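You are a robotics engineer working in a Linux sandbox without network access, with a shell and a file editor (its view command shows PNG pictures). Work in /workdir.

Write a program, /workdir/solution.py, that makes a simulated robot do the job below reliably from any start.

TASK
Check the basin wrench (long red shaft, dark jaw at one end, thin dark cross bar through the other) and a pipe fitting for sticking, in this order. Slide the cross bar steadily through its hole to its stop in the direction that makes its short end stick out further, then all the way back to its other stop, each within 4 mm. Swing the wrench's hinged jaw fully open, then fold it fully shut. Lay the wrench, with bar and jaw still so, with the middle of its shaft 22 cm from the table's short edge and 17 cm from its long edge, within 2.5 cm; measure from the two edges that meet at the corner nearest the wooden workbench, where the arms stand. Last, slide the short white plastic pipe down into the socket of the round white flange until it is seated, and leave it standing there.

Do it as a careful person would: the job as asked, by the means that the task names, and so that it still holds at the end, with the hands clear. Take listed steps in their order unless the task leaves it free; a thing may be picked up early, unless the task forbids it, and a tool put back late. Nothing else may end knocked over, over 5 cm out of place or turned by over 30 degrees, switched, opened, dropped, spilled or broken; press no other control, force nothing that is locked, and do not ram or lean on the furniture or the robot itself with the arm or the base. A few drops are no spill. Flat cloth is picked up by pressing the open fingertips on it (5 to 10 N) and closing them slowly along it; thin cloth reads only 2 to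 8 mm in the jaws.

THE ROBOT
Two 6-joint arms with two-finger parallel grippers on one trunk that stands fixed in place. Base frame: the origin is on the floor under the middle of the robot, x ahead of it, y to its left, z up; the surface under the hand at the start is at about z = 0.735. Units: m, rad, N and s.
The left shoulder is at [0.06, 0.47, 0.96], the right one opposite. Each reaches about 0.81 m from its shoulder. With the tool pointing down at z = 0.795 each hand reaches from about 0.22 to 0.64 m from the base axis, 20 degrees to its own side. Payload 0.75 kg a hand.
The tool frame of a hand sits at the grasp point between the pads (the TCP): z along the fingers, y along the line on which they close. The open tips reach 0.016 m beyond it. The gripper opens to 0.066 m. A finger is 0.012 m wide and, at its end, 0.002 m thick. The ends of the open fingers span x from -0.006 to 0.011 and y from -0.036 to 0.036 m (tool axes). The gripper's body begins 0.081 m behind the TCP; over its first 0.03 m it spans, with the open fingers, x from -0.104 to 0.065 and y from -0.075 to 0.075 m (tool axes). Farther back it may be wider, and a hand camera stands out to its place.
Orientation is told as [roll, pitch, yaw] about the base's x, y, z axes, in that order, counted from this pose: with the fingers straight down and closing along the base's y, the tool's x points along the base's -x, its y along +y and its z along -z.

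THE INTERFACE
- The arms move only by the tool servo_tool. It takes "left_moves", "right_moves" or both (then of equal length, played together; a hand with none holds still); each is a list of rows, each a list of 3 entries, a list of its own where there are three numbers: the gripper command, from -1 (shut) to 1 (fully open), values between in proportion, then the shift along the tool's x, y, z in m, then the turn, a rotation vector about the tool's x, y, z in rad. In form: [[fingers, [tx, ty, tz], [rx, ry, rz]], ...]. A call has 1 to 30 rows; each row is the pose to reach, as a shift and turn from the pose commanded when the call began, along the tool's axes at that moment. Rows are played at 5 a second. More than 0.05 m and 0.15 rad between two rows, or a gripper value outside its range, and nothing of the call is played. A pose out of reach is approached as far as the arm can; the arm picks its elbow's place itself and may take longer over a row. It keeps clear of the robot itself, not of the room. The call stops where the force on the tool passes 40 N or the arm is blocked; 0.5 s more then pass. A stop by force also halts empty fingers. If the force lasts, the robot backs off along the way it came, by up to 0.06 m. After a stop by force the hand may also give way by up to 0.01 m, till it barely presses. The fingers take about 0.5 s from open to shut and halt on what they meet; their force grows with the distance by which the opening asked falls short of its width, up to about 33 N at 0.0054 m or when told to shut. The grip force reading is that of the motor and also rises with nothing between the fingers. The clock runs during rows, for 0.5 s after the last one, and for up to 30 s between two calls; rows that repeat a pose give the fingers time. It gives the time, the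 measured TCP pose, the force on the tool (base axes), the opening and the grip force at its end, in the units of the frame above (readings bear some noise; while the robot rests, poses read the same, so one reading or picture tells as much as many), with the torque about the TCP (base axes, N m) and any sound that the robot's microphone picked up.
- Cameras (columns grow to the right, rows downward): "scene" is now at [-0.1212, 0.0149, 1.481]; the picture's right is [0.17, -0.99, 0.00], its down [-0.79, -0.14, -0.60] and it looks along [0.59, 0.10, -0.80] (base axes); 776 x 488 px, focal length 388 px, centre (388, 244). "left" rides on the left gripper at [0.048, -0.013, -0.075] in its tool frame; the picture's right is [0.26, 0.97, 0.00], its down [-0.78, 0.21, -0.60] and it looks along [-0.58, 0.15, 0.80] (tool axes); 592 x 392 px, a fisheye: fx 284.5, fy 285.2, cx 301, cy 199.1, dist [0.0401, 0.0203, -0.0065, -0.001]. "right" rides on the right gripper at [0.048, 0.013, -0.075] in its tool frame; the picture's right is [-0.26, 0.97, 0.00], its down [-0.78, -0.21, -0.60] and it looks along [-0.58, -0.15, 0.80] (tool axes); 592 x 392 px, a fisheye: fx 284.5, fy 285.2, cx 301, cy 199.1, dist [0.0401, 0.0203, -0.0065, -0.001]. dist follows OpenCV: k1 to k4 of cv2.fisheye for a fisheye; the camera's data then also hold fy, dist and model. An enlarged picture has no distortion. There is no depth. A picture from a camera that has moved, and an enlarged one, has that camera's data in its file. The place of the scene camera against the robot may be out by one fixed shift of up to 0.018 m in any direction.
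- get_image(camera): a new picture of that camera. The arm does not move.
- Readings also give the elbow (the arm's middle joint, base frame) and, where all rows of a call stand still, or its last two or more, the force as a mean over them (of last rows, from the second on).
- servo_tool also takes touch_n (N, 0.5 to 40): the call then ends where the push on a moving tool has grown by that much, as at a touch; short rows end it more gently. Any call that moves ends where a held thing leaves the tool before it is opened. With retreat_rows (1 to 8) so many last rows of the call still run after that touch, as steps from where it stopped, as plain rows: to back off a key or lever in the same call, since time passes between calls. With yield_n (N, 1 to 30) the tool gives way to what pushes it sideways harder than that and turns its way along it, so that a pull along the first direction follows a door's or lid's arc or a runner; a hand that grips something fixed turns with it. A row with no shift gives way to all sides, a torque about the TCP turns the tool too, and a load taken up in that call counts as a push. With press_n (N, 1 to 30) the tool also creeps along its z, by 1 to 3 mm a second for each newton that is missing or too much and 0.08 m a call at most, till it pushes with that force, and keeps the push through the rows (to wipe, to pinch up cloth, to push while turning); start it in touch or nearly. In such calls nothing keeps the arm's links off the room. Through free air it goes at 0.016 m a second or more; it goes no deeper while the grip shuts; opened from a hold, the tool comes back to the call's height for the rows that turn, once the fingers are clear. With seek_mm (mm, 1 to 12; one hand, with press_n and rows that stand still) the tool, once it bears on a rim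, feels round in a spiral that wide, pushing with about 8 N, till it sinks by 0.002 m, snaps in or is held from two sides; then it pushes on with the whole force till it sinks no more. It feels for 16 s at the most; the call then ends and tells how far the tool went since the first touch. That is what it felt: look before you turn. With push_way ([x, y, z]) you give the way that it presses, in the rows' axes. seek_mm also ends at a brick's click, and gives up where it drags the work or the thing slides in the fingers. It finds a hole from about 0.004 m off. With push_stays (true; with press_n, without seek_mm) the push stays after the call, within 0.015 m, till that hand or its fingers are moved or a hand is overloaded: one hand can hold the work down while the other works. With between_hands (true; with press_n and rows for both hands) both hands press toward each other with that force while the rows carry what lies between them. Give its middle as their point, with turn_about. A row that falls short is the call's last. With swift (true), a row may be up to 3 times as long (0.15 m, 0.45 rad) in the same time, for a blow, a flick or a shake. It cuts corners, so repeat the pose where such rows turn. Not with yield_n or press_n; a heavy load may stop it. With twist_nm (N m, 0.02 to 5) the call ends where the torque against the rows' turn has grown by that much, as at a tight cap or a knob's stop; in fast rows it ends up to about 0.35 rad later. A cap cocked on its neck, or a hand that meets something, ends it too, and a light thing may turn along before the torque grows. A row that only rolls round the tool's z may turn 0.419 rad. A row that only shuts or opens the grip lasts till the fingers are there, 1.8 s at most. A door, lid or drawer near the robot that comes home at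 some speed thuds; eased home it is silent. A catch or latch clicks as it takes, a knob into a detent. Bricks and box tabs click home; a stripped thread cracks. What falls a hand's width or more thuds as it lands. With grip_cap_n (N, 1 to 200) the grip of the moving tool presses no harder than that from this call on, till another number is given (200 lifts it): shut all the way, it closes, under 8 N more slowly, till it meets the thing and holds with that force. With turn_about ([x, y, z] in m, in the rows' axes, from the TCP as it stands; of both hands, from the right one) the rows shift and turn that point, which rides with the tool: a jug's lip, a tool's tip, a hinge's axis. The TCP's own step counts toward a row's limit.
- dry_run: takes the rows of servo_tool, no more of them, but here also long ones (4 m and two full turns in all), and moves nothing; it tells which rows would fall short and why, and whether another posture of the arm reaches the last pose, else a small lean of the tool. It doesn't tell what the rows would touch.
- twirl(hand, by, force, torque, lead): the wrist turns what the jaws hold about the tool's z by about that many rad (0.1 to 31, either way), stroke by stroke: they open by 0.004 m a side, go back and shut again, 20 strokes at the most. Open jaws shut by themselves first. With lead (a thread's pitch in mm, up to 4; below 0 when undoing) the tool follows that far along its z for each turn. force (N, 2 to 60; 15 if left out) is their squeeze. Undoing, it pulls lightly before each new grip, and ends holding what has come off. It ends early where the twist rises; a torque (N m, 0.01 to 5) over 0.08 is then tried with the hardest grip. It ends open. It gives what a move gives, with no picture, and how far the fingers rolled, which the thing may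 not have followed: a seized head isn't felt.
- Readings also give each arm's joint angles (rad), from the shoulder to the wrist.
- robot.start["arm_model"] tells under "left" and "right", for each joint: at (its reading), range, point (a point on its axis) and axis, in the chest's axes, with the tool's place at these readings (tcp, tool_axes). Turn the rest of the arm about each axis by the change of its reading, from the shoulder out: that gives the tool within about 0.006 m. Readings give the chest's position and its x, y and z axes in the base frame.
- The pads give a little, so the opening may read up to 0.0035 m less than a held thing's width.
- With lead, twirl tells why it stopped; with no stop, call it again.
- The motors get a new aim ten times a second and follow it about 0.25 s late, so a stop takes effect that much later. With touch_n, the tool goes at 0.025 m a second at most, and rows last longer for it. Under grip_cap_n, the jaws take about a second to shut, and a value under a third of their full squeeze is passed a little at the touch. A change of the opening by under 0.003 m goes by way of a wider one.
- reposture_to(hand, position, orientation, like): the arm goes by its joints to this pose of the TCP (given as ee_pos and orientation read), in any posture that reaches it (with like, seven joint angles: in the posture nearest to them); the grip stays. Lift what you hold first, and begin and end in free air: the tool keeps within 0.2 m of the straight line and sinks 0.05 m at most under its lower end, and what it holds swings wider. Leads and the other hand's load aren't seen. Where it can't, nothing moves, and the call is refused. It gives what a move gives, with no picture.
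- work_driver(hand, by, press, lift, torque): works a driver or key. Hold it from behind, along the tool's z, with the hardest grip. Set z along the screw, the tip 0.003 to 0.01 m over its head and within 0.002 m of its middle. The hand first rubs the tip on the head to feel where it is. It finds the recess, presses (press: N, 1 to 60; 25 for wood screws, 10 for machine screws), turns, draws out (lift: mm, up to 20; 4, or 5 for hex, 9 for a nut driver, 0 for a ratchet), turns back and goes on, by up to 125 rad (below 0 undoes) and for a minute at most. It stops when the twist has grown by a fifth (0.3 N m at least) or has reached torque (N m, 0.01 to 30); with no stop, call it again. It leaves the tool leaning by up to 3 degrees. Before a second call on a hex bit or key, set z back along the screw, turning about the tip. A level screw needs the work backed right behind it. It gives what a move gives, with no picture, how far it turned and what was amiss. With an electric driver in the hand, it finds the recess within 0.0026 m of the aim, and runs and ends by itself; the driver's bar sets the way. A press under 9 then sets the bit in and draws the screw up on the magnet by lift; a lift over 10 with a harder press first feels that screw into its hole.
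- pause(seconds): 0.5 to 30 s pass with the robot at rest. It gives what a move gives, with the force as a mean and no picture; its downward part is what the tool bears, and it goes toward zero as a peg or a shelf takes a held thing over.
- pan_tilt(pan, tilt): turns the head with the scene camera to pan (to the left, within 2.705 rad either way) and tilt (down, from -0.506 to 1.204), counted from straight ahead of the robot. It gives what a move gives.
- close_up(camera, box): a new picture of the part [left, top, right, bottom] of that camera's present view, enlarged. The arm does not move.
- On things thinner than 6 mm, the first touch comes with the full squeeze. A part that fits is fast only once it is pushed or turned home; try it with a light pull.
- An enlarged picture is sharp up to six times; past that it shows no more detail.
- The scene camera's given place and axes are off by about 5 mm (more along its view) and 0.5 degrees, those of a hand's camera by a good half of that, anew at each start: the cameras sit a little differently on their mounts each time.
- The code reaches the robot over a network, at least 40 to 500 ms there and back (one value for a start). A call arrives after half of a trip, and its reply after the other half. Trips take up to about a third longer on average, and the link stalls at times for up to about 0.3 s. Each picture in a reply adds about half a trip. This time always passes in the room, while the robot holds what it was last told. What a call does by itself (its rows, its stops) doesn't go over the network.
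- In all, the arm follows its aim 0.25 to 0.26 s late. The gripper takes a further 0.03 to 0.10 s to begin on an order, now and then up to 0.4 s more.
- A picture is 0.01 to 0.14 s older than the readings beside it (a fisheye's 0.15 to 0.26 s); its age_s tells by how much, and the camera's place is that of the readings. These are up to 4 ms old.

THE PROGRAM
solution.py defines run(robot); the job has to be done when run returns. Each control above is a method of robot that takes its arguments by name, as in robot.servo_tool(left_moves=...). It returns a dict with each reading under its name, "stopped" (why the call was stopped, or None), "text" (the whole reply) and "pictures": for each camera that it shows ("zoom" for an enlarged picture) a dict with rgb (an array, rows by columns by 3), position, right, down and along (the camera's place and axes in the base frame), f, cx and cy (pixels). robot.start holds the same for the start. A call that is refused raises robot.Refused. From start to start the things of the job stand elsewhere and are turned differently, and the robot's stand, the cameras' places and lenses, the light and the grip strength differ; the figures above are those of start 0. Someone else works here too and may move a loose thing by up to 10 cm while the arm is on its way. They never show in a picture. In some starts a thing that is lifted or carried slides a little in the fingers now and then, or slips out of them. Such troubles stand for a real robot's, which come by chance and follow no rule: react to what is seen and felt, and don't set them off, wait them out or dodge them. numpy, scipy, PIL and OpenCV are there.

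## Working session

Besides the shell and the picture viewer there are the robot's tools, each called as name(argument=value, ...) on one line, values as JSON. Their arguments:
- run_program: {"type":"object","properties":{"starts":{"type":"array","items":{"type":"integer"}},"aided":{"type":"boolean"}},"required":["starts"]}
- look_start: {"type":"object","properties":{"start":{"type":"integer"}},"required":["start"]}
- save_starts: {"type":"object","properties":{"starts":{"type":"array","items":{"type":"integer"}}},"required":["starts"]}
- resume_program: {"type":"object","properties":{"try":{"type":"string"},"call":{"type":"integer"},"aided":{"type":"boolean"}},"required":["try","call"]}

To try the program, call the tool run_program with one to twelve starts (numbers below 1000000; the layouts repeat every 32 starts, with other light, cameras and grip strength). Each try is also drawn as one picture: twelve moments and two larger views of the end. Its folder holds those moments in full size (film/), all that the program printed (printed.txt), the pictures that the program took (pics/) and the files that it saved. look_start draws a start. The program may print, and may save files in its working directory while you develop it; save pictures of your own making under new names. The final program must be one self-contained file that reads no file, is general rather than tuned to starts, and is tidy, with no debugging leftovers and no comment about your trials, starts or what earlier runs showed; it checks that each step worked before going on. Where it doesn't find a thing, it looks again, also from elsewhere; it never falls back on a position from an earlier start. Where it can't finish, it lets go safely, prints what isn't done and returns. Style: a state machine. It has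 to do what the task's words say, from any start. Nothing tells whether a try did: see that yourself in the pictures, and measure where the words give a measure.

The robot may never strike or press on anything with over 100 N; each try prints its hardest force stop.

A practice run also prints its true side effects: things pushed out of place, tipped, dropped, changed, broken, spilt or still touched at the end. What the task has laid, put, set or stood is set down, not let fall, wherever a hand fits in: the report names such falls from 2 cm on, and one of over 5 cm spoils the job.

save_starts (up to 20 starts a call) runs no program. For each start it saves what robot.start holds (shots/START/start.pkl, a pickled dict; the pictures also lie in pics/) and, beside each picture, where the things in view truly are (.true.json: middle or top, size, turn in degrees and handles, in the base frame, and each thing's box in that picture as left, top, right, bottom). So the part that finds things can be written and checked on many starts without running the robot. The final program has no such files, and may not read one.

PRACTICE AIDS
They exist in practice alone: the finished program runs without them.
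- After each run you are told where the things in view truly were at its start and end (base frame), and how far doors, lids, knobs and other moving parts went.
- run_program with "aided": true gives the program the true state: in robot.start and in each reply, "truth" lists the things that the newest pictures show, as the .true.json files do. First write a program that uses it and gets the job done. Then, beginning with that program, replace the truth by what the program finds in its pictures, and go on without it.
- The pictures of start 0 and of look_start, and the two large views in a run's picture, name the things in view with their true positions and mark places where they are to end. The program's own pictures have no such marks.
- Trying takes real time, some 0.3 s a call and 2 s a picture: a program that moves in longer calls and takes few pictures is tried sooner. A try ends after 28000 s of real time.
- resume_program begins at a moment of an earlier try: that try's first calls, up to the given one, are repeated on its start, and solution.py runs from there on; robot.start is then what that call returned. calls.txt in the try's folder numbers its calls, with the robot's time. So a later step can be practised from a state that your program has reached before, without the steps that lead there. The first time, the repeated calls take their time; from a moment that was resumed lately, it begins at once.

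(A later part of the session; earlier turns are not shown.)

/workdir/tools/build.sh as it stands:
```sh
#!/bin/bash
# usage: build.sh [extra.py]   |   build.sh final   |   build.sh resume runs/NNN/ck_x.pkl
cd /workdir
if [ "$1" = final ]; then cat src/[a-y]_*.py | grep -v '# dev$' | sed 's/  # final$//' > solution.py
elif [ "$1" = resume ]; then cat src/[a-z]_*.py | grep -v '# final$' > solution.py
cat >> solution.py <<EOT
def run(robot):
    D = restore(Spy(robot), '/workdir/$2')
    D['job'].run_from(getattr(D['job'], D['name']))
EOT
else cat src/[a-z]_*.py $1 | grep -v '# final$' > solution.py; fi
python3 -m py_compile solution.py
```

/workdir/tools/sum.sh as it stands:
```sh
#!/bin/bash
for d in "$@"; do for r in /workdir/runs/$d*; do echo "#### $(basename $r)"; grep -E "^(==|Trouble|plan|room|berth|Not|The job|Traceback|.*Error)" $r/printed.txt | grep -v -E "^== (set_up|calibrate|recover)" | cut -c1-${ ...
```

```bash
cd /workdir && cat src/d_things.py src/e_bench.py
```

```text
# ---------------------------------------------------------------- the things

class Chart:
    """A view as seen from above, to try a thing at all places of a square at once."""

    def __init__(self, view, thing, middle, radius):
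        self.view, self.thing, self.middle = view, thing, np.array(middle[:2])
        self.n, self.pad = int(radius / thing.cell), int(thing.size / thing.cell) + 4
        self.layers, self.answers = {}, {}

    def layer(self, level):
        if level not in self.layers:
            rgb, shown = self.view.from_above(self.middle, self.n + self.pad, self.thing.cell, TABLE + 0.008 * level + 0.001)
            features = edge_features(rgb)
            slopes = [cv2.Sobel(features, cv2.CV_32F, dx, 1 - dx) / 8 for dx in (1, 0)]
            self.layers[level] = shown, *slopes, self.thing.paint(cv2.blur(rgb, (3, 3)), self.view.white)
        return self.layers[level]

    def answer(self, level, kind, way):
        """Where there is an edge of this kind that faces this way; with no kind, where the colour suits."""
        if (level, kind, way) not in self.answers:
            shown, gx, gy, value = self.layer(level)
            if kind is not None:
                gx, gy = gx[..., kind], gy[..., kind]
                slope = gx ** 2 + gy ** 2 + 1e-6
                facing = -(gx * np.cos(way * np.pi / 12) + gy * np.sin(way * np.pi / 12)) / np.sqrt(slope)
                value = (facing if kind == PALE else np.maximum(facing, 0)) ** 10 * slope / (1 + slope)
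            self.answers[level, kind, way] = np.dstack([value * shown, shown]).astype(np.float32)
        return self.answers[level, kind, way]

    def tally(self, points, kinds=None, angles=0.0):
        """The mean answer at these points, for each shift of them; it fades where too few of them are in view."""
        size = 2 * self.n + 1
        cells = np.clip(np.round((points[:, :2] - self.middle) / self.thing.cell).astype(int) + self.pad, 0, 2 * self.pad)
        levels = np.round((points[:, 2] - TABLE) / 0.008).astype(int)
        ways = np.round(angles * 12 / np.pi).astype(int) % 24
        total = np.zeros((size, size, 2), np.float32)
        for r, c, *key in np.broadcast(cells[:, 1], cells[:, 0], levels, kinds, ways):
            total += self.answer(*key)[r:r + size, c:c + size]
        return total[..., 0] / np.maximum(total[..., 1], max(0.55 * total[self.n, self.n, 1], 0.2 * len(points)))


class Thing:
    """A thing that lies flat; x holds its x, y, z and yaw, and whatever else of it can move."""

    cell = 0.002
    reaches = (0.006, 0.003, 0.002, 0.001)
    period = 2 * np.pi
    weight = 0.0

    def __init__(self):
        self.x = np.array(self.rest, float)
        self.placed = False
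        self.misses = []

    def poses(self, x):
        return [flat_frame(*x[:4])] * len(self.bodies)

    @property
    def pose(self):
        return flat_frame(*self.x[:4])

    def paint(self, rgb, white):
        """How well colours suit the thing, from 0 to 1."""
        L = np.log(rgb + 6.0) - np.log(white + 6.0)
        return np.clip((L.mean(-1) + 1.5) / 0.5, 0, 1) * np.clip((0.55 - np.ptp(L, axis=-1)) / 0.2, 0, 1)

    def likeness(self, chart, poses):
        """How much each place of a chart looks like the thing, from 0 to 1."""
        view = chart.view
        samples = outline(view, self.bodies, poses)
        samples = samples[::1 + len(samples) // 130]
        points = placed(samples, poses)
        along = view.hit(view.project(placed(samples, poses, 0.001)), points[:, 2]) - points
        edges = chart.tally(points, samples[:, 7].astype(int), np.arctan2(along[:, 0], -along[:, 1]))
        return edges * chart.tally(apply(poses[0], self.core)) ** 2

    def search(self, view, middle, radius, swing=np.pi, count=4, allowed=None):
        """Rough places within a square where a picture looks like the thing, the best first, each with its likeness."""
        chart = Chart(view, self, middle, radius)
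        step = 1.6 * self.cell / self.size
        n = int(min(swing, self.period / 2) / step + 0.5)
        yaws = self.x[3] + np.arange(-n, n + 1) * step
        s = np.arange(-chart.n, chart.n + 1) * self.cell
        places = np.dstack(np.meshgrid(middle[0] + s, middle[1] + s))
        best, turns = np.zeros((2, len(s), len(s)))
        for yaw in yaws:
            score = self.likeness(chart, self.poses(np.r_[middle[:2], self.x[2], yaw, self.x[4:]]))
            turns[score > best] = yaw
            best = np.maximum(best, score)
        if allowed is not None:
            best *= allowed(places, turns)
        found = []
        for _ in range(count):
            r, c = np.unravel_index(best.argmax(), best.shape)
            found.append((best[r, c], np.r_[places[r, c], self.x[2], turns[r, c], self.x[4:]]))
            cv2.circle(best, (int(c), int(r)), 2 if radius < 0.05 else 6, 0, -1)
        return found

    def fit(self, views, guess):
        return Fit(views, self.bodies, self.poses, guess, self.spread, self.reaches)

    def sightings(self, views, *square, **options):
        """Fits to the views from the places that a search of the first one gives, the best first, each with its score."""
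        found = [(likeness, self.fit(views, x)) for likeness, x in self.search(views[0], *square, **options) if likeness > 0.02]
        return sorted(((likeness * fit.support(), fit) for likeness, fit in found), key=first_of, reverse=True)

    def adopt(self, views, fit):
        self.x = fit.x

    def track(self, views, radius=0.025, swing=0.25):
        """Looks for the thing near its last place. Tells whether it is there."""
        keep('track', views, name=self.name, x=self.x, radius=radius)  # dev
        found = self.sightings(views, self.x, radius, swing) + self.sightings(views, self.x, 0.005, 0.03, count=1)
        for score, fit in sorted(found, key=first_of, reverse=True)[:1]:
            log('   track', self.name, round(float(score), 2), [round(float(fit.support(b)), 2) for b in range(len(self.bodies))], ((fit.x - self.x) * 1000).round(1))  # dev
            if score > self.least_score and fit.support() > self.least_support:
                self.adopt(views, fit)
                return True
        return False

    def refuted(self, x):
        """Whether a hand's camera has twice failed to see it there."""
        return sum(norm(x[:2] - miss[:2]) < 0.02 for miss in self.misses) > 1

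    def discs(self, x=None, top=True):
        """The room that it takes, as rows of x, y, the height of its top or bottom, and a radius."""
        poses = self.poses(self.x if x is None else x)
        return np.vstack([np.c_[apply(T, d[:, :3])[:, :2], TABLE + d[:, 2] * top, d[:, 3]] for T, d in zip(poses, self.room)])


def spots(a, b, height, radius, n=1):
    return np.c_[np.linspace(a, b, n), np.full(n, height), np.full(n, radius)]


SLIDE, ANGLE = 4, 5
SHAFT_RADIUS = 0.0088
BAR_TRAVEL = 0.030
BAR_LINE = np.array([[-0.1210, -0.0224], [-0.1231, -0.007], [-0.1238, 0.016], [-0.1248, 0.034],
                     [-0.1277, 0.054], [-0.1341, 0.076], [-0.1432, 0.0996]])
JAW_TRAVEL = np.radians(60)
JAW_PIVOT = np.array([0.1408, 0.0039, 0.001])


def wrench_bodies():
    line = np.c_[BAR_LINE, np.full(len(BAR_LINE), -0.001)]
    shaft = [(rod([-0.14, 0, -0.001], [0.126, 0, 0.001], SHAFT_RADIUS), RED, 0.003),
             (prism([(0.125, -0.0082), (0.1396, -0.0082), (0.1396, 0.0082), (0.125, 0.0082)], -0.01, 0.012), DARK, 0.0015)]
    bar = [(rod(a, b, 0.0043, 16), DARK, 0.002) for a, b in zip(line, line[1:])]
    bar.append((rod(line[0], line[0] + 0.0047 * unit(line[0] - line[1]), 0.0063, 24), DARK, 0.001))
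    back = [(0.0008, 0.0122), (0.0109, 0.0082), (0.0121, -0.0307), (0.0026, -0.0399), (0.0002, -0.029)]
    hook = [(0.0026, -0.0399), (-0.0131, -0.0352), (-0.0142, -0.0196), (0.0002, -0.018)]
    jaw = [(prism(part, -0.0087, 0.0087), DARK, 0.0015) for part in (back, hook)]
    return [shaft, bar, jaw]


class Wrench(Thing):
    """Origin in the shaft's middle, x toward the jaw, y toward the bar's long end; the bar slides and the jaw turns."""

    name = 'basin wrench'
    size = 0.19
    cell = 0.003
    weight = 5.0
    rest = (0, 0, TABLE + 0.009, 0, 0.01, 0)
    spread = (0.01, 0.01, 0, 0.04, 0.01, 0.1)
    bodies = wrench_bodies()
    core = np.linspace([-0.13, 0, 0], [0.12, 0, 0], 26)
    room = [spots((-0.133, 0), (0.135, 0), 0.02, 0.01, 24),
            np.vstack([spots(a, b, 0.014, 0.006, 3)[:2] for a, b in zip(BAR_LINE, BAR_LINE[1:])] + [spots(BAR_LINE[-1], 0, 0.014, 0.006)]),
            spots((0.002, 0.002), (-0.001, -0.026), 0.02, 0.014, 3)]
    least_score, least_support = 0.17, 0.4
    seen = None

    def refined(self, views, fit):
        """The best fit with the bar and the jaw tried all along their ways."""
        for body, j, travel in ((1, SLIDE, BAR_TRAVEL), (2, ANGLE, JAW_TRAVEL)):
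            if fit.support(body) > 0:
                starts = [np.where(np.arange(6) == j, value, fit.x) for value in np.linspace(0, travel, 5)]
                fit = max([fit] + [self.fit(views, x) for x in starts], key=lambda f: f.support() * (-0.12 < f.x[j] / travel < 1.12))
        return fit

    def adopt(self, views, fit):
        """A part that is not seen well stays as it was."""
        fit = self.refined(views, fit)
        self.seen = {SLIDE: fit.support(1) > 0.5 and fit.doubt[SLIDE] < 0.001, ANGLE: fit.support(2) > 0.5 and fit.doubt[ANGLE] < 0.02}
        log('   parts', [round(float(fit.support(b)), 2) for b in range(3)], (fit.doubt * 1000).round(1), 'slide', round(fit.x[4] * 1000, 1), 'jaw', round(np.degrees(fit.x[5]), 1))  # dev
        self.x = np.where([self.seen.get(j, True) for j in range(6)], fit.x, self.x)

    def poses(self, x):
        T = flat_frame(*x[:4])
        return [T, T @ frame(p=-Y * x[4]), T @ frame(turn(Z * x[5]), JAW_PIVOT)]

    def paint(self, rgb, white):
        L = np.log(rgb + 6.0) - np.log(white + 6.0)
        return np.clip((L[..., 0] - L[..., 1] - 0.15) / 0.25, 0, 1)


PIPE_LENGTH, PIPE_RADIUS, PIPE_BORE = 0.110, 0.01065, 0.0079


class Pipe(Thing):
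    """Origin in its middle, x along it."""

    name = 'white pipe'
    size = 0.09
    period = np.pi
    rest = (0, 0, TABLE + PIPE_RADIUS, 0)
    spread = (0.01, 0.01, 0, 0.08)
    bodies = [[(rod(-X * PIPE_LENGTH / 2, X * PIPE_LENGTH / 2, PIPE_RADIUS), PALE, 0.002)]
              + [(ring(way * PIPE_LENGTH / 2, X, radius), PALE, 0.0015, way) for way in (X, -X) for radius in (PIPE_RADIUS, PIPE_BORE)]]
    core = np.array([(x, y, 0) for x in np.linspace(-0.04, 0.04, 7) for y in (-0.007, 0, 0.007)])
    room = [spots((-0.046, 0), (0.046, 0), 2 * PIPE_RADIUS, 0.012, 9)]
    least_score, least_support = 0.1, 0.55
    halo = np.array([(x, y, 0) for x in np.linspace(-0.05, 0.05, 6) for y in (-0.03, -0.02, 0.02, 0.03)])
    beyond = np.array([(x, y, 0) for x in (0.068, 0.075, 0.082) for y in (-0.012, -0.006, 0, 0.006, 0.012)])

    def likeness(self, chart, poses):
        """Its shading runs along it, and stops at its ends."""
        grain, *ends = (chart.tally(apply(poses[0], points), PALE, yaw_of(poses[0]) + np.pi / 2)
                        for points in (self.core, self.beyond, -self.beyond))
        return super().likeness(chart, poses) * chart.tally(apply(poses[0], self.halo)) * grain * (1 - 0.8 * ends[0]) * (1 - 0.8 * ends[1])


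PLATE_RADIUS, PLATE_TOP = 0.045, 0.006
BOSS_RADIUS, BOSS_TOP, BORE_RADIUS = 0.0164, 0.032, 0.0116


class Flange(Thing):
    """Origin under its middle."""

    name = 'flange'
    size = 0.05
    period = 0.0
    rest = (0, 0, TABLE, 0)
    spread = (0.01, 0.01, 0, 0)
    bodies = [[(ring(Z * PLATE_TOP, Z, PLATE_RADIUS, 48), PALE, 0.003, Z)],
              [(rod(Z * PLATE_TOP, Z * BOSS_TOP, BOSS_RADIUS), PALE, 0.002),
               (ring(Z * BOSS_TOP, Z, BOSS_RADIUS), PALE, 0.002, Z),
               (ring(Z * BOSS_TOP, Z, BORE_RADIUS), PALE, 0.001, Z)]]
    core = ring(Z * PLATE_TOP, Z, 0.036, 16)
    room = [spots((0, 0), 0, PLATE_TOP, PLATE_RADIUS), spots((0, 0), 0, BOSS_TOP, BOSS_RADIUS)]
    least_score, least_support = 0.2, 0.55


STANDING = Flange.bodies + [[(rod(Z * BOSS_TOP, Z * (PLATE_TOP + PIPE_LENGTH), PIPE_RADIUS), PALE, 0.004)]
                            + [(ring(Z * (PLATE_TOP + PIPE_LENGTH), Z, radius), PALE, 0.001, Z) for radius in (PIPE_RADIUS, PIPE_BORE)]]
STANDING_SPREAD = (0.01, 0.01, 0.005, 0.015, 0.015)


def standing_poses(x):
    """The flange at x[:2], and the pipe in it, x[2] above its seat and leaning by x[3:]."""
    T = flat_frame(x[0], x[1], TABLE, 0)
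    return [T, T, T @ frame(turn([x[3], x[4], 0]), Z * x[2])]


TABLE_HALF = np.array([0.61, 0.30])
TABLE_CORNERS = np.array([[1, 1], [-1, 1], [-1, -1], [1, -1]])


class Table(Thing):
    """Origin in the middle of its top, x along its long edges."""

    name = 'table'
    size = 0.7
    cell = 0.014
    period = np.pi
    reaches = (0.04, 0.02, 0.01, 0.005)
    rest = (0, 0, TABLE, 0)
    spread = (0.03, 0.03, 0, 0.05)
    bodies = [[(np.vstack([ring([*(c * (TABLE_HALF - 0.055)), z], Z, r) for c in TABLE_CORNERS
                           for z, r in ((0, 0.045), (-0.003, 0.052), (-0.01, 0.055))]), BRIGHT, 0.008)]]
    core = np.array([(x, y, 0) for x in np.linspace(-0.56, 0.56, 9) for y in np.linspace(-0.26, 0.26, 5)])

    def paint(self, rgb, white):
        """Anything but the brownish floor may be the table or lie on it."""
        L = np.log(rgb + 6.0) - np.log(white + 6.0)
        return 1 - np.clip((L[..., 0] - L[..., 2] - 0.15) / 0.1, 0, 1) * (L.mean(-1) > -1.2)

    def inside(self, points):
        """How far points lie within its edges."""
        local = (np.asarray(points)[..., :2] - self.x[:2]) @ self.pose[:2, :2]
        return (TABLE_HALF - np.abs(local)).min(-1)


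# ---------------------------------------------------------------- the table as the scene camera sees it

GOAL_FROM_EDGES = np.array([0.22, 0.17])
MAP_MIDDLE, MAP_CELLS, MAP_CELL = np.array([0.45, 0.0]), 330, 0.002
LOW_CLUTTER, TALL_CLUTTER = 0.025, 0.06


def signed_distance(mask):
    mask = mask.astype(np.uint8)
    return (cv2.distanceTransform(1 - mask, cv2.DIST_L2, 5) - cv2.distanceTransform(mask, cv2.DIST_L2, 5)) * MAP_CELL


class Bench:
    """The table, the job's things on it, and a map of all else that lies there."""

    def __init__(self, robot):
        self.robot = robot
        self.table, self.wrench, self.pipe, self.flange = Table(), Wrench(), Pipe(), Flange()
        self.things = [self.wrench, self.flange, self.pipe]
        self.whole = self.middles = self.goal = self.clutter = None
        self.lift = 0.0

    def look(self, middle=None, half=0.0):
        size = self.robot.start['pictures']['scene']['rgb'].shape[1::-1]
        box = [0, 0, *size]
        if middle is not None:
            uv = self.whole.project(np.c_[middle[:2] + TABLE_CORNERS * half, np.full(4, TABLE)])
            box = np.r_[np.clip(uv.min(0), 0, np.subtract(size, 60)), np.clip(uv.max(0), 60, size)].round().astype(int).tolist()
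        view = View(self.robot.close_up(camera='scene', box=box)['pictures']['zoom'])
        view.pose = shifted(view.told, Z * self.lift)
        view.blind = view.hit(view.pixels(), STAND_TOP)[..., 0] < STAND_FRONT + 0.02
        return view

    def tiles(self):
        return [self.look(middle, (0.25, 0.3)) for middle in self.middles]

    def find_table(self, pan):
        def before_robot(places, yaws):
            return places[..., 0] - TABLE_HALF[0] * abs(np.cos(yaws)) - TABLE_HALF[1] * abs(np.sin(yaws)) > -0.1

        self.robot.pan_tilt(pan=pan, tilt=0.85)
        self.middles = [turn(Z * pan) @ [0.43, y, 0] for y in (0, -0.3, 0.3)]
        self.whole = self.look()
        found = self.table.sightings([self.whole], np.array([0.6, 0]), 0.8, allowed=before_robot)
        if not found or found[0][1].support() < 0.4:
            raise Trouble('the table is not found')
        self.table.x = found[0][1].x

    def find_goal(self, tiles):
        """Corrects the camera's height by the wrench's length, then measures off the goal from the corner nearest the robot."""
        wrench, table = self.wrench, self.table
        view = self.look(wrench.x, wrench.size + 0.01)
        pixel, trials = view.project(wrench.x[:3]), []
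        for lift in np.arange(-0.03, 0.031, 0.004):
            view.pose = shifted(view.told, Z * lift)
            for _, fit in wrench.sightings([view], view.hit(pixel, wrench.x[2]), 0.015, 0.03, count=2)[:1]:
                fit = wrench.refined([view], fit)
                trials.append((fit.support(), lift, fit.x))
        support, lift, x = max(trials, key=first_of, default=(0, None, None))
        if support < wrench.least_support:
            raise Trouble('the wrench is unclear')
        view.pose = shifted(view.told, Z * lift)
        fit = Fit([view], wrench.bodies, wrench.poses, x, np.r_[0.01, 0.01, 0.005, wrench.spread[3:]], (0.002, 0.001))
        self.lift, wrench.x = lift + x[2] - fit.x[2], np.r_[fit.x[:2], x[2], fit.x[3:]]
        for view in [self.whole] + tiles:
            view.pose = shifted(view.told, Z * self.lift)
        table.x = table.fit([self.whole] + tiles, table.x).x
        corner = min(TABLE_CORNERS, key=lambda c: norm(apply(table.pose, [*c * TABLE_HALF, 0])[:2]))
        self.goal = apply(table.pose, [*corner * (TABLE_HALF - GOAL_FROM_EDGES), 0])
        log('table', table.x.round(4), round(float(fit.support()), 2), 'lift', round(self.lift, 4), 'goal', self.goal.round(4))  # dev

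    def on_table(self, places, yaws):
        return self.table.inside(places) > 0

    def confirm(self, thing):
        """Tells whether a close picture shows the thing at its last known place."""
        return thing.placed and thing.track([self.look(thing.x, thing.size + 0.01)])

    def find(self, thing, views, middles, radius):
        """Searches pictures for a thing, and takes the best place that it was not shown to be away from."""
        found = [(score, fit, view) for view, middle in zip(views, middles)
                 for score, fit in thing.sightings([view], middle, radius, allowed=self.on_table)]
        log('   find', thing.name, [(round(float(s), 2), round(float(f.support()), 2), f.x[:2].round(3).tolist()) for s, f, _ in sorted(found, key=first_of, reverse=True)[:5]])  # dev
        for score, fit, view in sorted(found, key=first_of, reverse=True):
            if score > 1.5 * thing.least_score and fit.support() > thing.least_support and not thing.refuted(fit.x):
                thing.adopt([view], fit)
                thing.placed = True
                return True
        return False

    def map_clutter(self, views):
        """Maps the distance to whatever else lies on the table, and to the big dark things, which are tall."""
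        size = 2 * MAP_CELLS + 1
        busy, dark, own, shade = np.zeros((4, size, size), np.uint8)
        for view in views:
            rgb, shown = view.from_above(MAP_MIDDLE, MAP_CELLS, MAP_CELL, TABLE)
            L = (np.log(rgb + 6.0) - np.log(view.white + 6.0)).astype(np.float32)
            light = L.mean(2)
            sharp = np.abs(light - cv2.GaussianBlur(light, (0, 0), 1.5)) > 0.09
            busy |= shown & (sharp | (np.ptp(L, axis=2) > 0.6) | (light < -1.7))
            dark |= shown & (light < -1.0)
        for x, y, top, radius in np.vstack([thing.discs() for thing in self.things]):
            for point in views[0].hit(views[0].project([[x, y, TABLE], [x, y, top]]), TABLE):
                cv2.circle(own, self.cells(point).tolist(), int((radius + 0.009) / MAP_CELL), 1, -1)
                cv2.circle(shade, self.cells(point).tolist(), int((radius + 0.008 + 0.7 * (top - TABLE)) / MAP_CELL), 1, -1)
        s = np.arange(-MAP_CELLS, MAP_CELLS + 1) * MAP_CELL
        busy &= self.table.inside(np.dstack(np.meshgrid(s, s)) + MAP_MIDDLE) > 0.022
        _, patches, stats, _ = cv2.connectedComponentsWithStats(cv2.morphologyEx(busy * (1 - shade), cv2.MORPH_CLOSE, np.ones((5, 5))))
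        low = (stats[:, cv2.CC_STAT_AREA] > 25)[patches] & (patches > 0)
        low |= (signed_distance(low) < 0.014) & (busy > own)
        tall = cv2.blur((dark * low).astype(np.float32), (31, 31)) > 0.5
        self.clutter = [(signed_distance(low) + 0.003, LOW_CLUTTER), (signed_distance(tall), TALL_CLUTTER)]

    def cells(self, points):
        return np.clip(np.round((points[..., :2] - MAP_MIDDLE) / MAP_CELL).astype(int) + MAP_CELLS, 0, 2 * MAP_CELLS)

    def clutter_gap(self, discs):
        """How far discs (x, y, the height of their bottom, radius) keep from the clutter."""
        c, r = self.cells(discs).T
        return min(np.maximum(distance[r, c] - discs[:, 3], discs[:, 2] - TABLE - top).min() for distance, top in self.clutter)

    def crowding(self, discs, *but):
        """Grows as discs near the clutter or the job's things."""
        others = np.vstack([np.zeros((0, 4))] + [thing.discs() for thing in self.things if thing not in but])
        return 0.5 * nearness(self.clutter_gap(discs)) + nearness(disc_gap(discs, others))

    def exposure(self, discs):
        """Grows as a thing nears the table's rim or goes out of sight behind the robot's stand."""
        rim = (self.table.inside(discs) - discs[:, 3]).min()
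        return nearness((rim - 0.01) / 4) + 0.3 * nearness((discs[:, 0].min() - STAND_FRONT - 0.04) / 4)


def disc_gap(discs, others):
    apart = norm(discs[:, None, :2] - others[:, :2]) - discs[:, None, 3] - others[:, 3]
    return np.maximum(apart, discs[:, None, 2] - others[:, 2]).min(initial=1.0)


def nearness(distance):
    return max(0.0, 1 - distance / 0.006) ** 2
```

```bash
cd /workdir && tools/build.sh && tools/sum.sh 030_start
```

```text
#### 030_start1
== survey W 353,162,745 y46 t0 | 0.008 | 0.2 | P 358,-76,746 y89 t0 | F 419,59,751 y163 t0
== slide_bar_out W 353,162,745 y46 t0 | 0.008 | 0.2 | P 358,-76,746 y89 t0 | F 419,59,751 y163 t0
plan basin wrench 1 0.15 left [61. 43. 85.  0. 52. 22.]
== slide_bar_back W 355,160,745 y48 t0 | 0.03 | 0.3 | P 358,-76,746 y89 t0 | F 419,59,751 y163 t0
plan basin wrench 1 0.0 left [60. 48. 76.  0. 57. 23.]
== swing_jaw W 355,161,745 y48 t0 | 0.0 | 0.1 | P 358,-76,746 y89 t0 | F 419,59,751 y163 t0
plan basin wrench 2 0.0 left [ 30.  41.  89.  -0.  50. -20.]
== lay_wrench W 351,163,745 y46 t0 | 0.0 | 0.0 | P 358,-76,746 y89 t0 | F 419,59,751 y163 t0
berth 2.2 [-4.  0.] 58.0
plan flange 0 0.23 left [ 48.  45.  81.   6.  38. -18.]
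plan basin wrench 0 0.13 left [ 47.  35. 101.   0.  44.  91.]
== check_wrench W 378,74,745 y58 t0 | 0.0 | 0.0 | P 358,-76,746 y89 t0 | F 438,51,751 y163 t0
== survey W 378,74,745 y58 t0 | 0.0 | 0.0 | P 358,-76,746 y89 t0 | F 438,51,751 y163 t0
== seat_pipe W 378,74,745 y58 t0 | 0.0 | 0.0 | P 358,-76,746 y89 t0 | F 438,51,751 y163 t0
plan white pipe 0 0.47 left [ 56.  53.  71.  33.  34. -60.]
== find_socket W 378,74,745 y58 t0 | 0.0 | 0.0 | P 462,41,849 y113 t91 | F 438,51,751 y163 t0
== enter_socket W 378,74,745 y58 t0 | 0.0 | 0.0 | P 438,54,822 y-26 t89 | F 438,51,751 y163 t0
== push_home W 378,74,745 y58 t0 | 0.0 | 0.0 | P 439,52,816 y-6 t89 | F 438,52,751 y163 t0
== check_all W 378,74,745 y58 t0 | 0.0 | 0.0 | P 440,50,796 y64 t90 | F 440,50,751 y163 t0
The job is done.
#### 030_start18
== survey W 449,64,745 y46 t0 | 0.008 | 0.2 | P 394,-111,746 y-172 t0 | F 491,-40,751 y133 t0
== slide_bar_out W 449,64,745 y46 t0 | 0.008 | 0.2 | P 394,-111,746 y-172 t0 | F 491,-40,751 y133 t0
plan basin wrench 1 0.15 right [52. 52. 66.  0. 62. 90.]
== slide_bar_out W 451,66,745 y47 t0 | 0.0295 | 1.4 | P 394,-111,746 y-172 t0 | F 491,-40,751 y133 t0
plan basin wrench 1 0.17 right [50. 53. 65.  0. 62. 87.]
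== slide_bar_out W 454,62,745 y49 t0 | 0.03 | 1.2 | P 394,-111,746 y-172 t0 | F 491,-40,751 y133 t0
plan basin wrench 1 0.23 right [ 50.  53.  65.  -0.  62. -95.]
== slide_bar_back W 454,63,745 y49 t0 | 0.03 | 1.3 | P 394,-111,746 y-172 t0 | F 491,-40,751 y133 t0
plan basin wrench 1 0.2 right [49. 53. 65.  0. 62. 84.]
== swing_jaw W 455,64,745 y49 t0 | 0.0 | 0.9 | P 394,-111,746 y-172 t0 | F 491,-40,751 y133 t0
room 3.47 2.5 [ 0.39834806  0.11457811  0.744       1.06740615 -0.00040788  0.00836975]
plan basin wrench 0 2.21 left [45. 62. 47.  0. 71. 94.]
plan basin wrench 2 0.01 left [31. 48. 75.  0. 57.  2.]
== lay_wrench W 395,100,745 y59 t0 | 0.0005 | -0.0 | P 394,-111,746 y-172 t0 | F 491,-40,751 y133 t0
berth 0.75 [0. 0.] 60.0
plan basin wrench 0 0.44 left [41. 45. 82. 18. 51. 89.]
== check_wrench W 417,39,745 y59 t0 | 0.0004 | 0.0 | P 394,-111,746 y-172 t0 | F 491,-40,751 y133 t0
== survey W 417,39,745 y59 t0 | 0.0004 | 0.0 | P 394,-111,746 y-172 t0 | F 491,-40,751 y133 t0
== seat_pipe W 417,39,745 y59 t0 | 0.0004 | 0.0 | P 394,-111,746 y-172 t0 | F 491,-40,751 y133 t0
plan white pipe 0 1.04 right [ 59.  36. 108. -60.  28. 102.]
== find_socket W 417,39,745 y59 t0 | 0.0004 | 0.0 | P 511,-35,836 y50 t89 | F 491,-40,751 y133 t0
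== enter_socket W 417,39,745 y59 t0 | 0.0004 | 0.0 | P 493,-42,823 y50 t89 | F 491,-40,751 y133 t0
== push_home W 417,39,745 y59 t0 | 0.0004 | 0.0 | P 489,-38,815 y71 t89 | F 489,-39,751 y134 t0
== check_all W 417,39,745 y59 t0 | 0.0004 | 0.0 | P 490,-39,796 y104 t90 | F 490,-39,751 y134 t0
The job is done.
#### 030_start22
== survey W 342,121,745 y46 t0 | 0.008 | 0.2 | P 523,-75,746 y51 t0 | F 395,-8,751 y43 t0
== slide_bar_out W 342,121,745 y46 t0 | 0.008 | 0.2 | P 523,-75,746 y51 t0 | F 395,-8,751 y43 t0
plan basin wrench 1 0.1 right [ 64.  51.  68.   0.  60. 102.]
== slide_bar_back W 344,121,745 y47 t0 | 0.0289 | 0.0 | P 523,-75,746 y51 t0 | F 395,-8,751 y43 t0
plan basin wrench 1 0.14 right [62. 50. 70.  0. 60. 99.]
== swing_jaw W 345,122,745 y47 t0 | 0.0 | 0.2 | P 523,-75,746 y51 t0 | F 395,-8,751 y43 t0
plan basin wrench 2 0.0 left [34. 42. 88.  0. 51. -8.]
Trouble: the basin wrench is not where it was
== survey W 326,61,745 y47 t0 | 0.0 | 0.6 | P 523,-75,746 y51 t0 | F 395,-8,751 y43 t0
== swing_jaw W 326,61,745 y47 t0 | 0.0 | 0.6 | P 523,-75,746 y51 t0 | F 395,-8,751 y43 t0
plan basin wrench 2 0.0 left [41. 46. 80.  0. 55. -0.]
== lay_wrench W 323,65,745 y46 t0 | -0.0 | -0.0 | P 523,-75,746 y51 t0 | F 395,-8,751 y43 t0
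berth 2.23 [0. 0.] 12.0
plan flange 0 0.21 right [ 49.  49.  72.  16.  46. 130.]
plan basin wrench 0 0.35 left [ 63.  45.  81. -16.  59. 118.]
== check_wrench W 415,37,745 y11 t0 | 0.0 | -0.0 | P 523,-75,746 y51 t0 | F 409,-30,751 y42 t0
== survey W 415,37,745 y11 t0 | 0.0 | -0.0 | P 523,-75,746 y51 t0 | F 409,-30,751 y42 t0
== seat_pipe W 415,37,745 y11 t0 | 0.0 | -0.0 | P 523,-75,746 y51 t0 | F 409,-30,751 y42 t0
plan white pipe 0 0.77 right [ 37.  48.  83.  20.  20. -30.]
== find_socket W 415,37,745 y11 t0 | 0.0 | -0.0 | P 429,-21,842 y27 t90 | F 409,-30,751 y42 t0
== enter_socket W 415,37,745 y11 t0 | 0.0 | -0.0 | P 409,-29,825 y102 t90 | F 409,-30,751 y42 t0
== push_home W 415,37,745 y11 t0 | 0.0 | -0.0 | P 409,-30,816 y56 t90 | F 409,-29,751 y42 t0
== check_all W 415,37,745 y11 t0 | 0.0 | -0.0 | P 410,-27,796 y-58 t90 | F 410,-27,751 y42 t0
The job is done.
```

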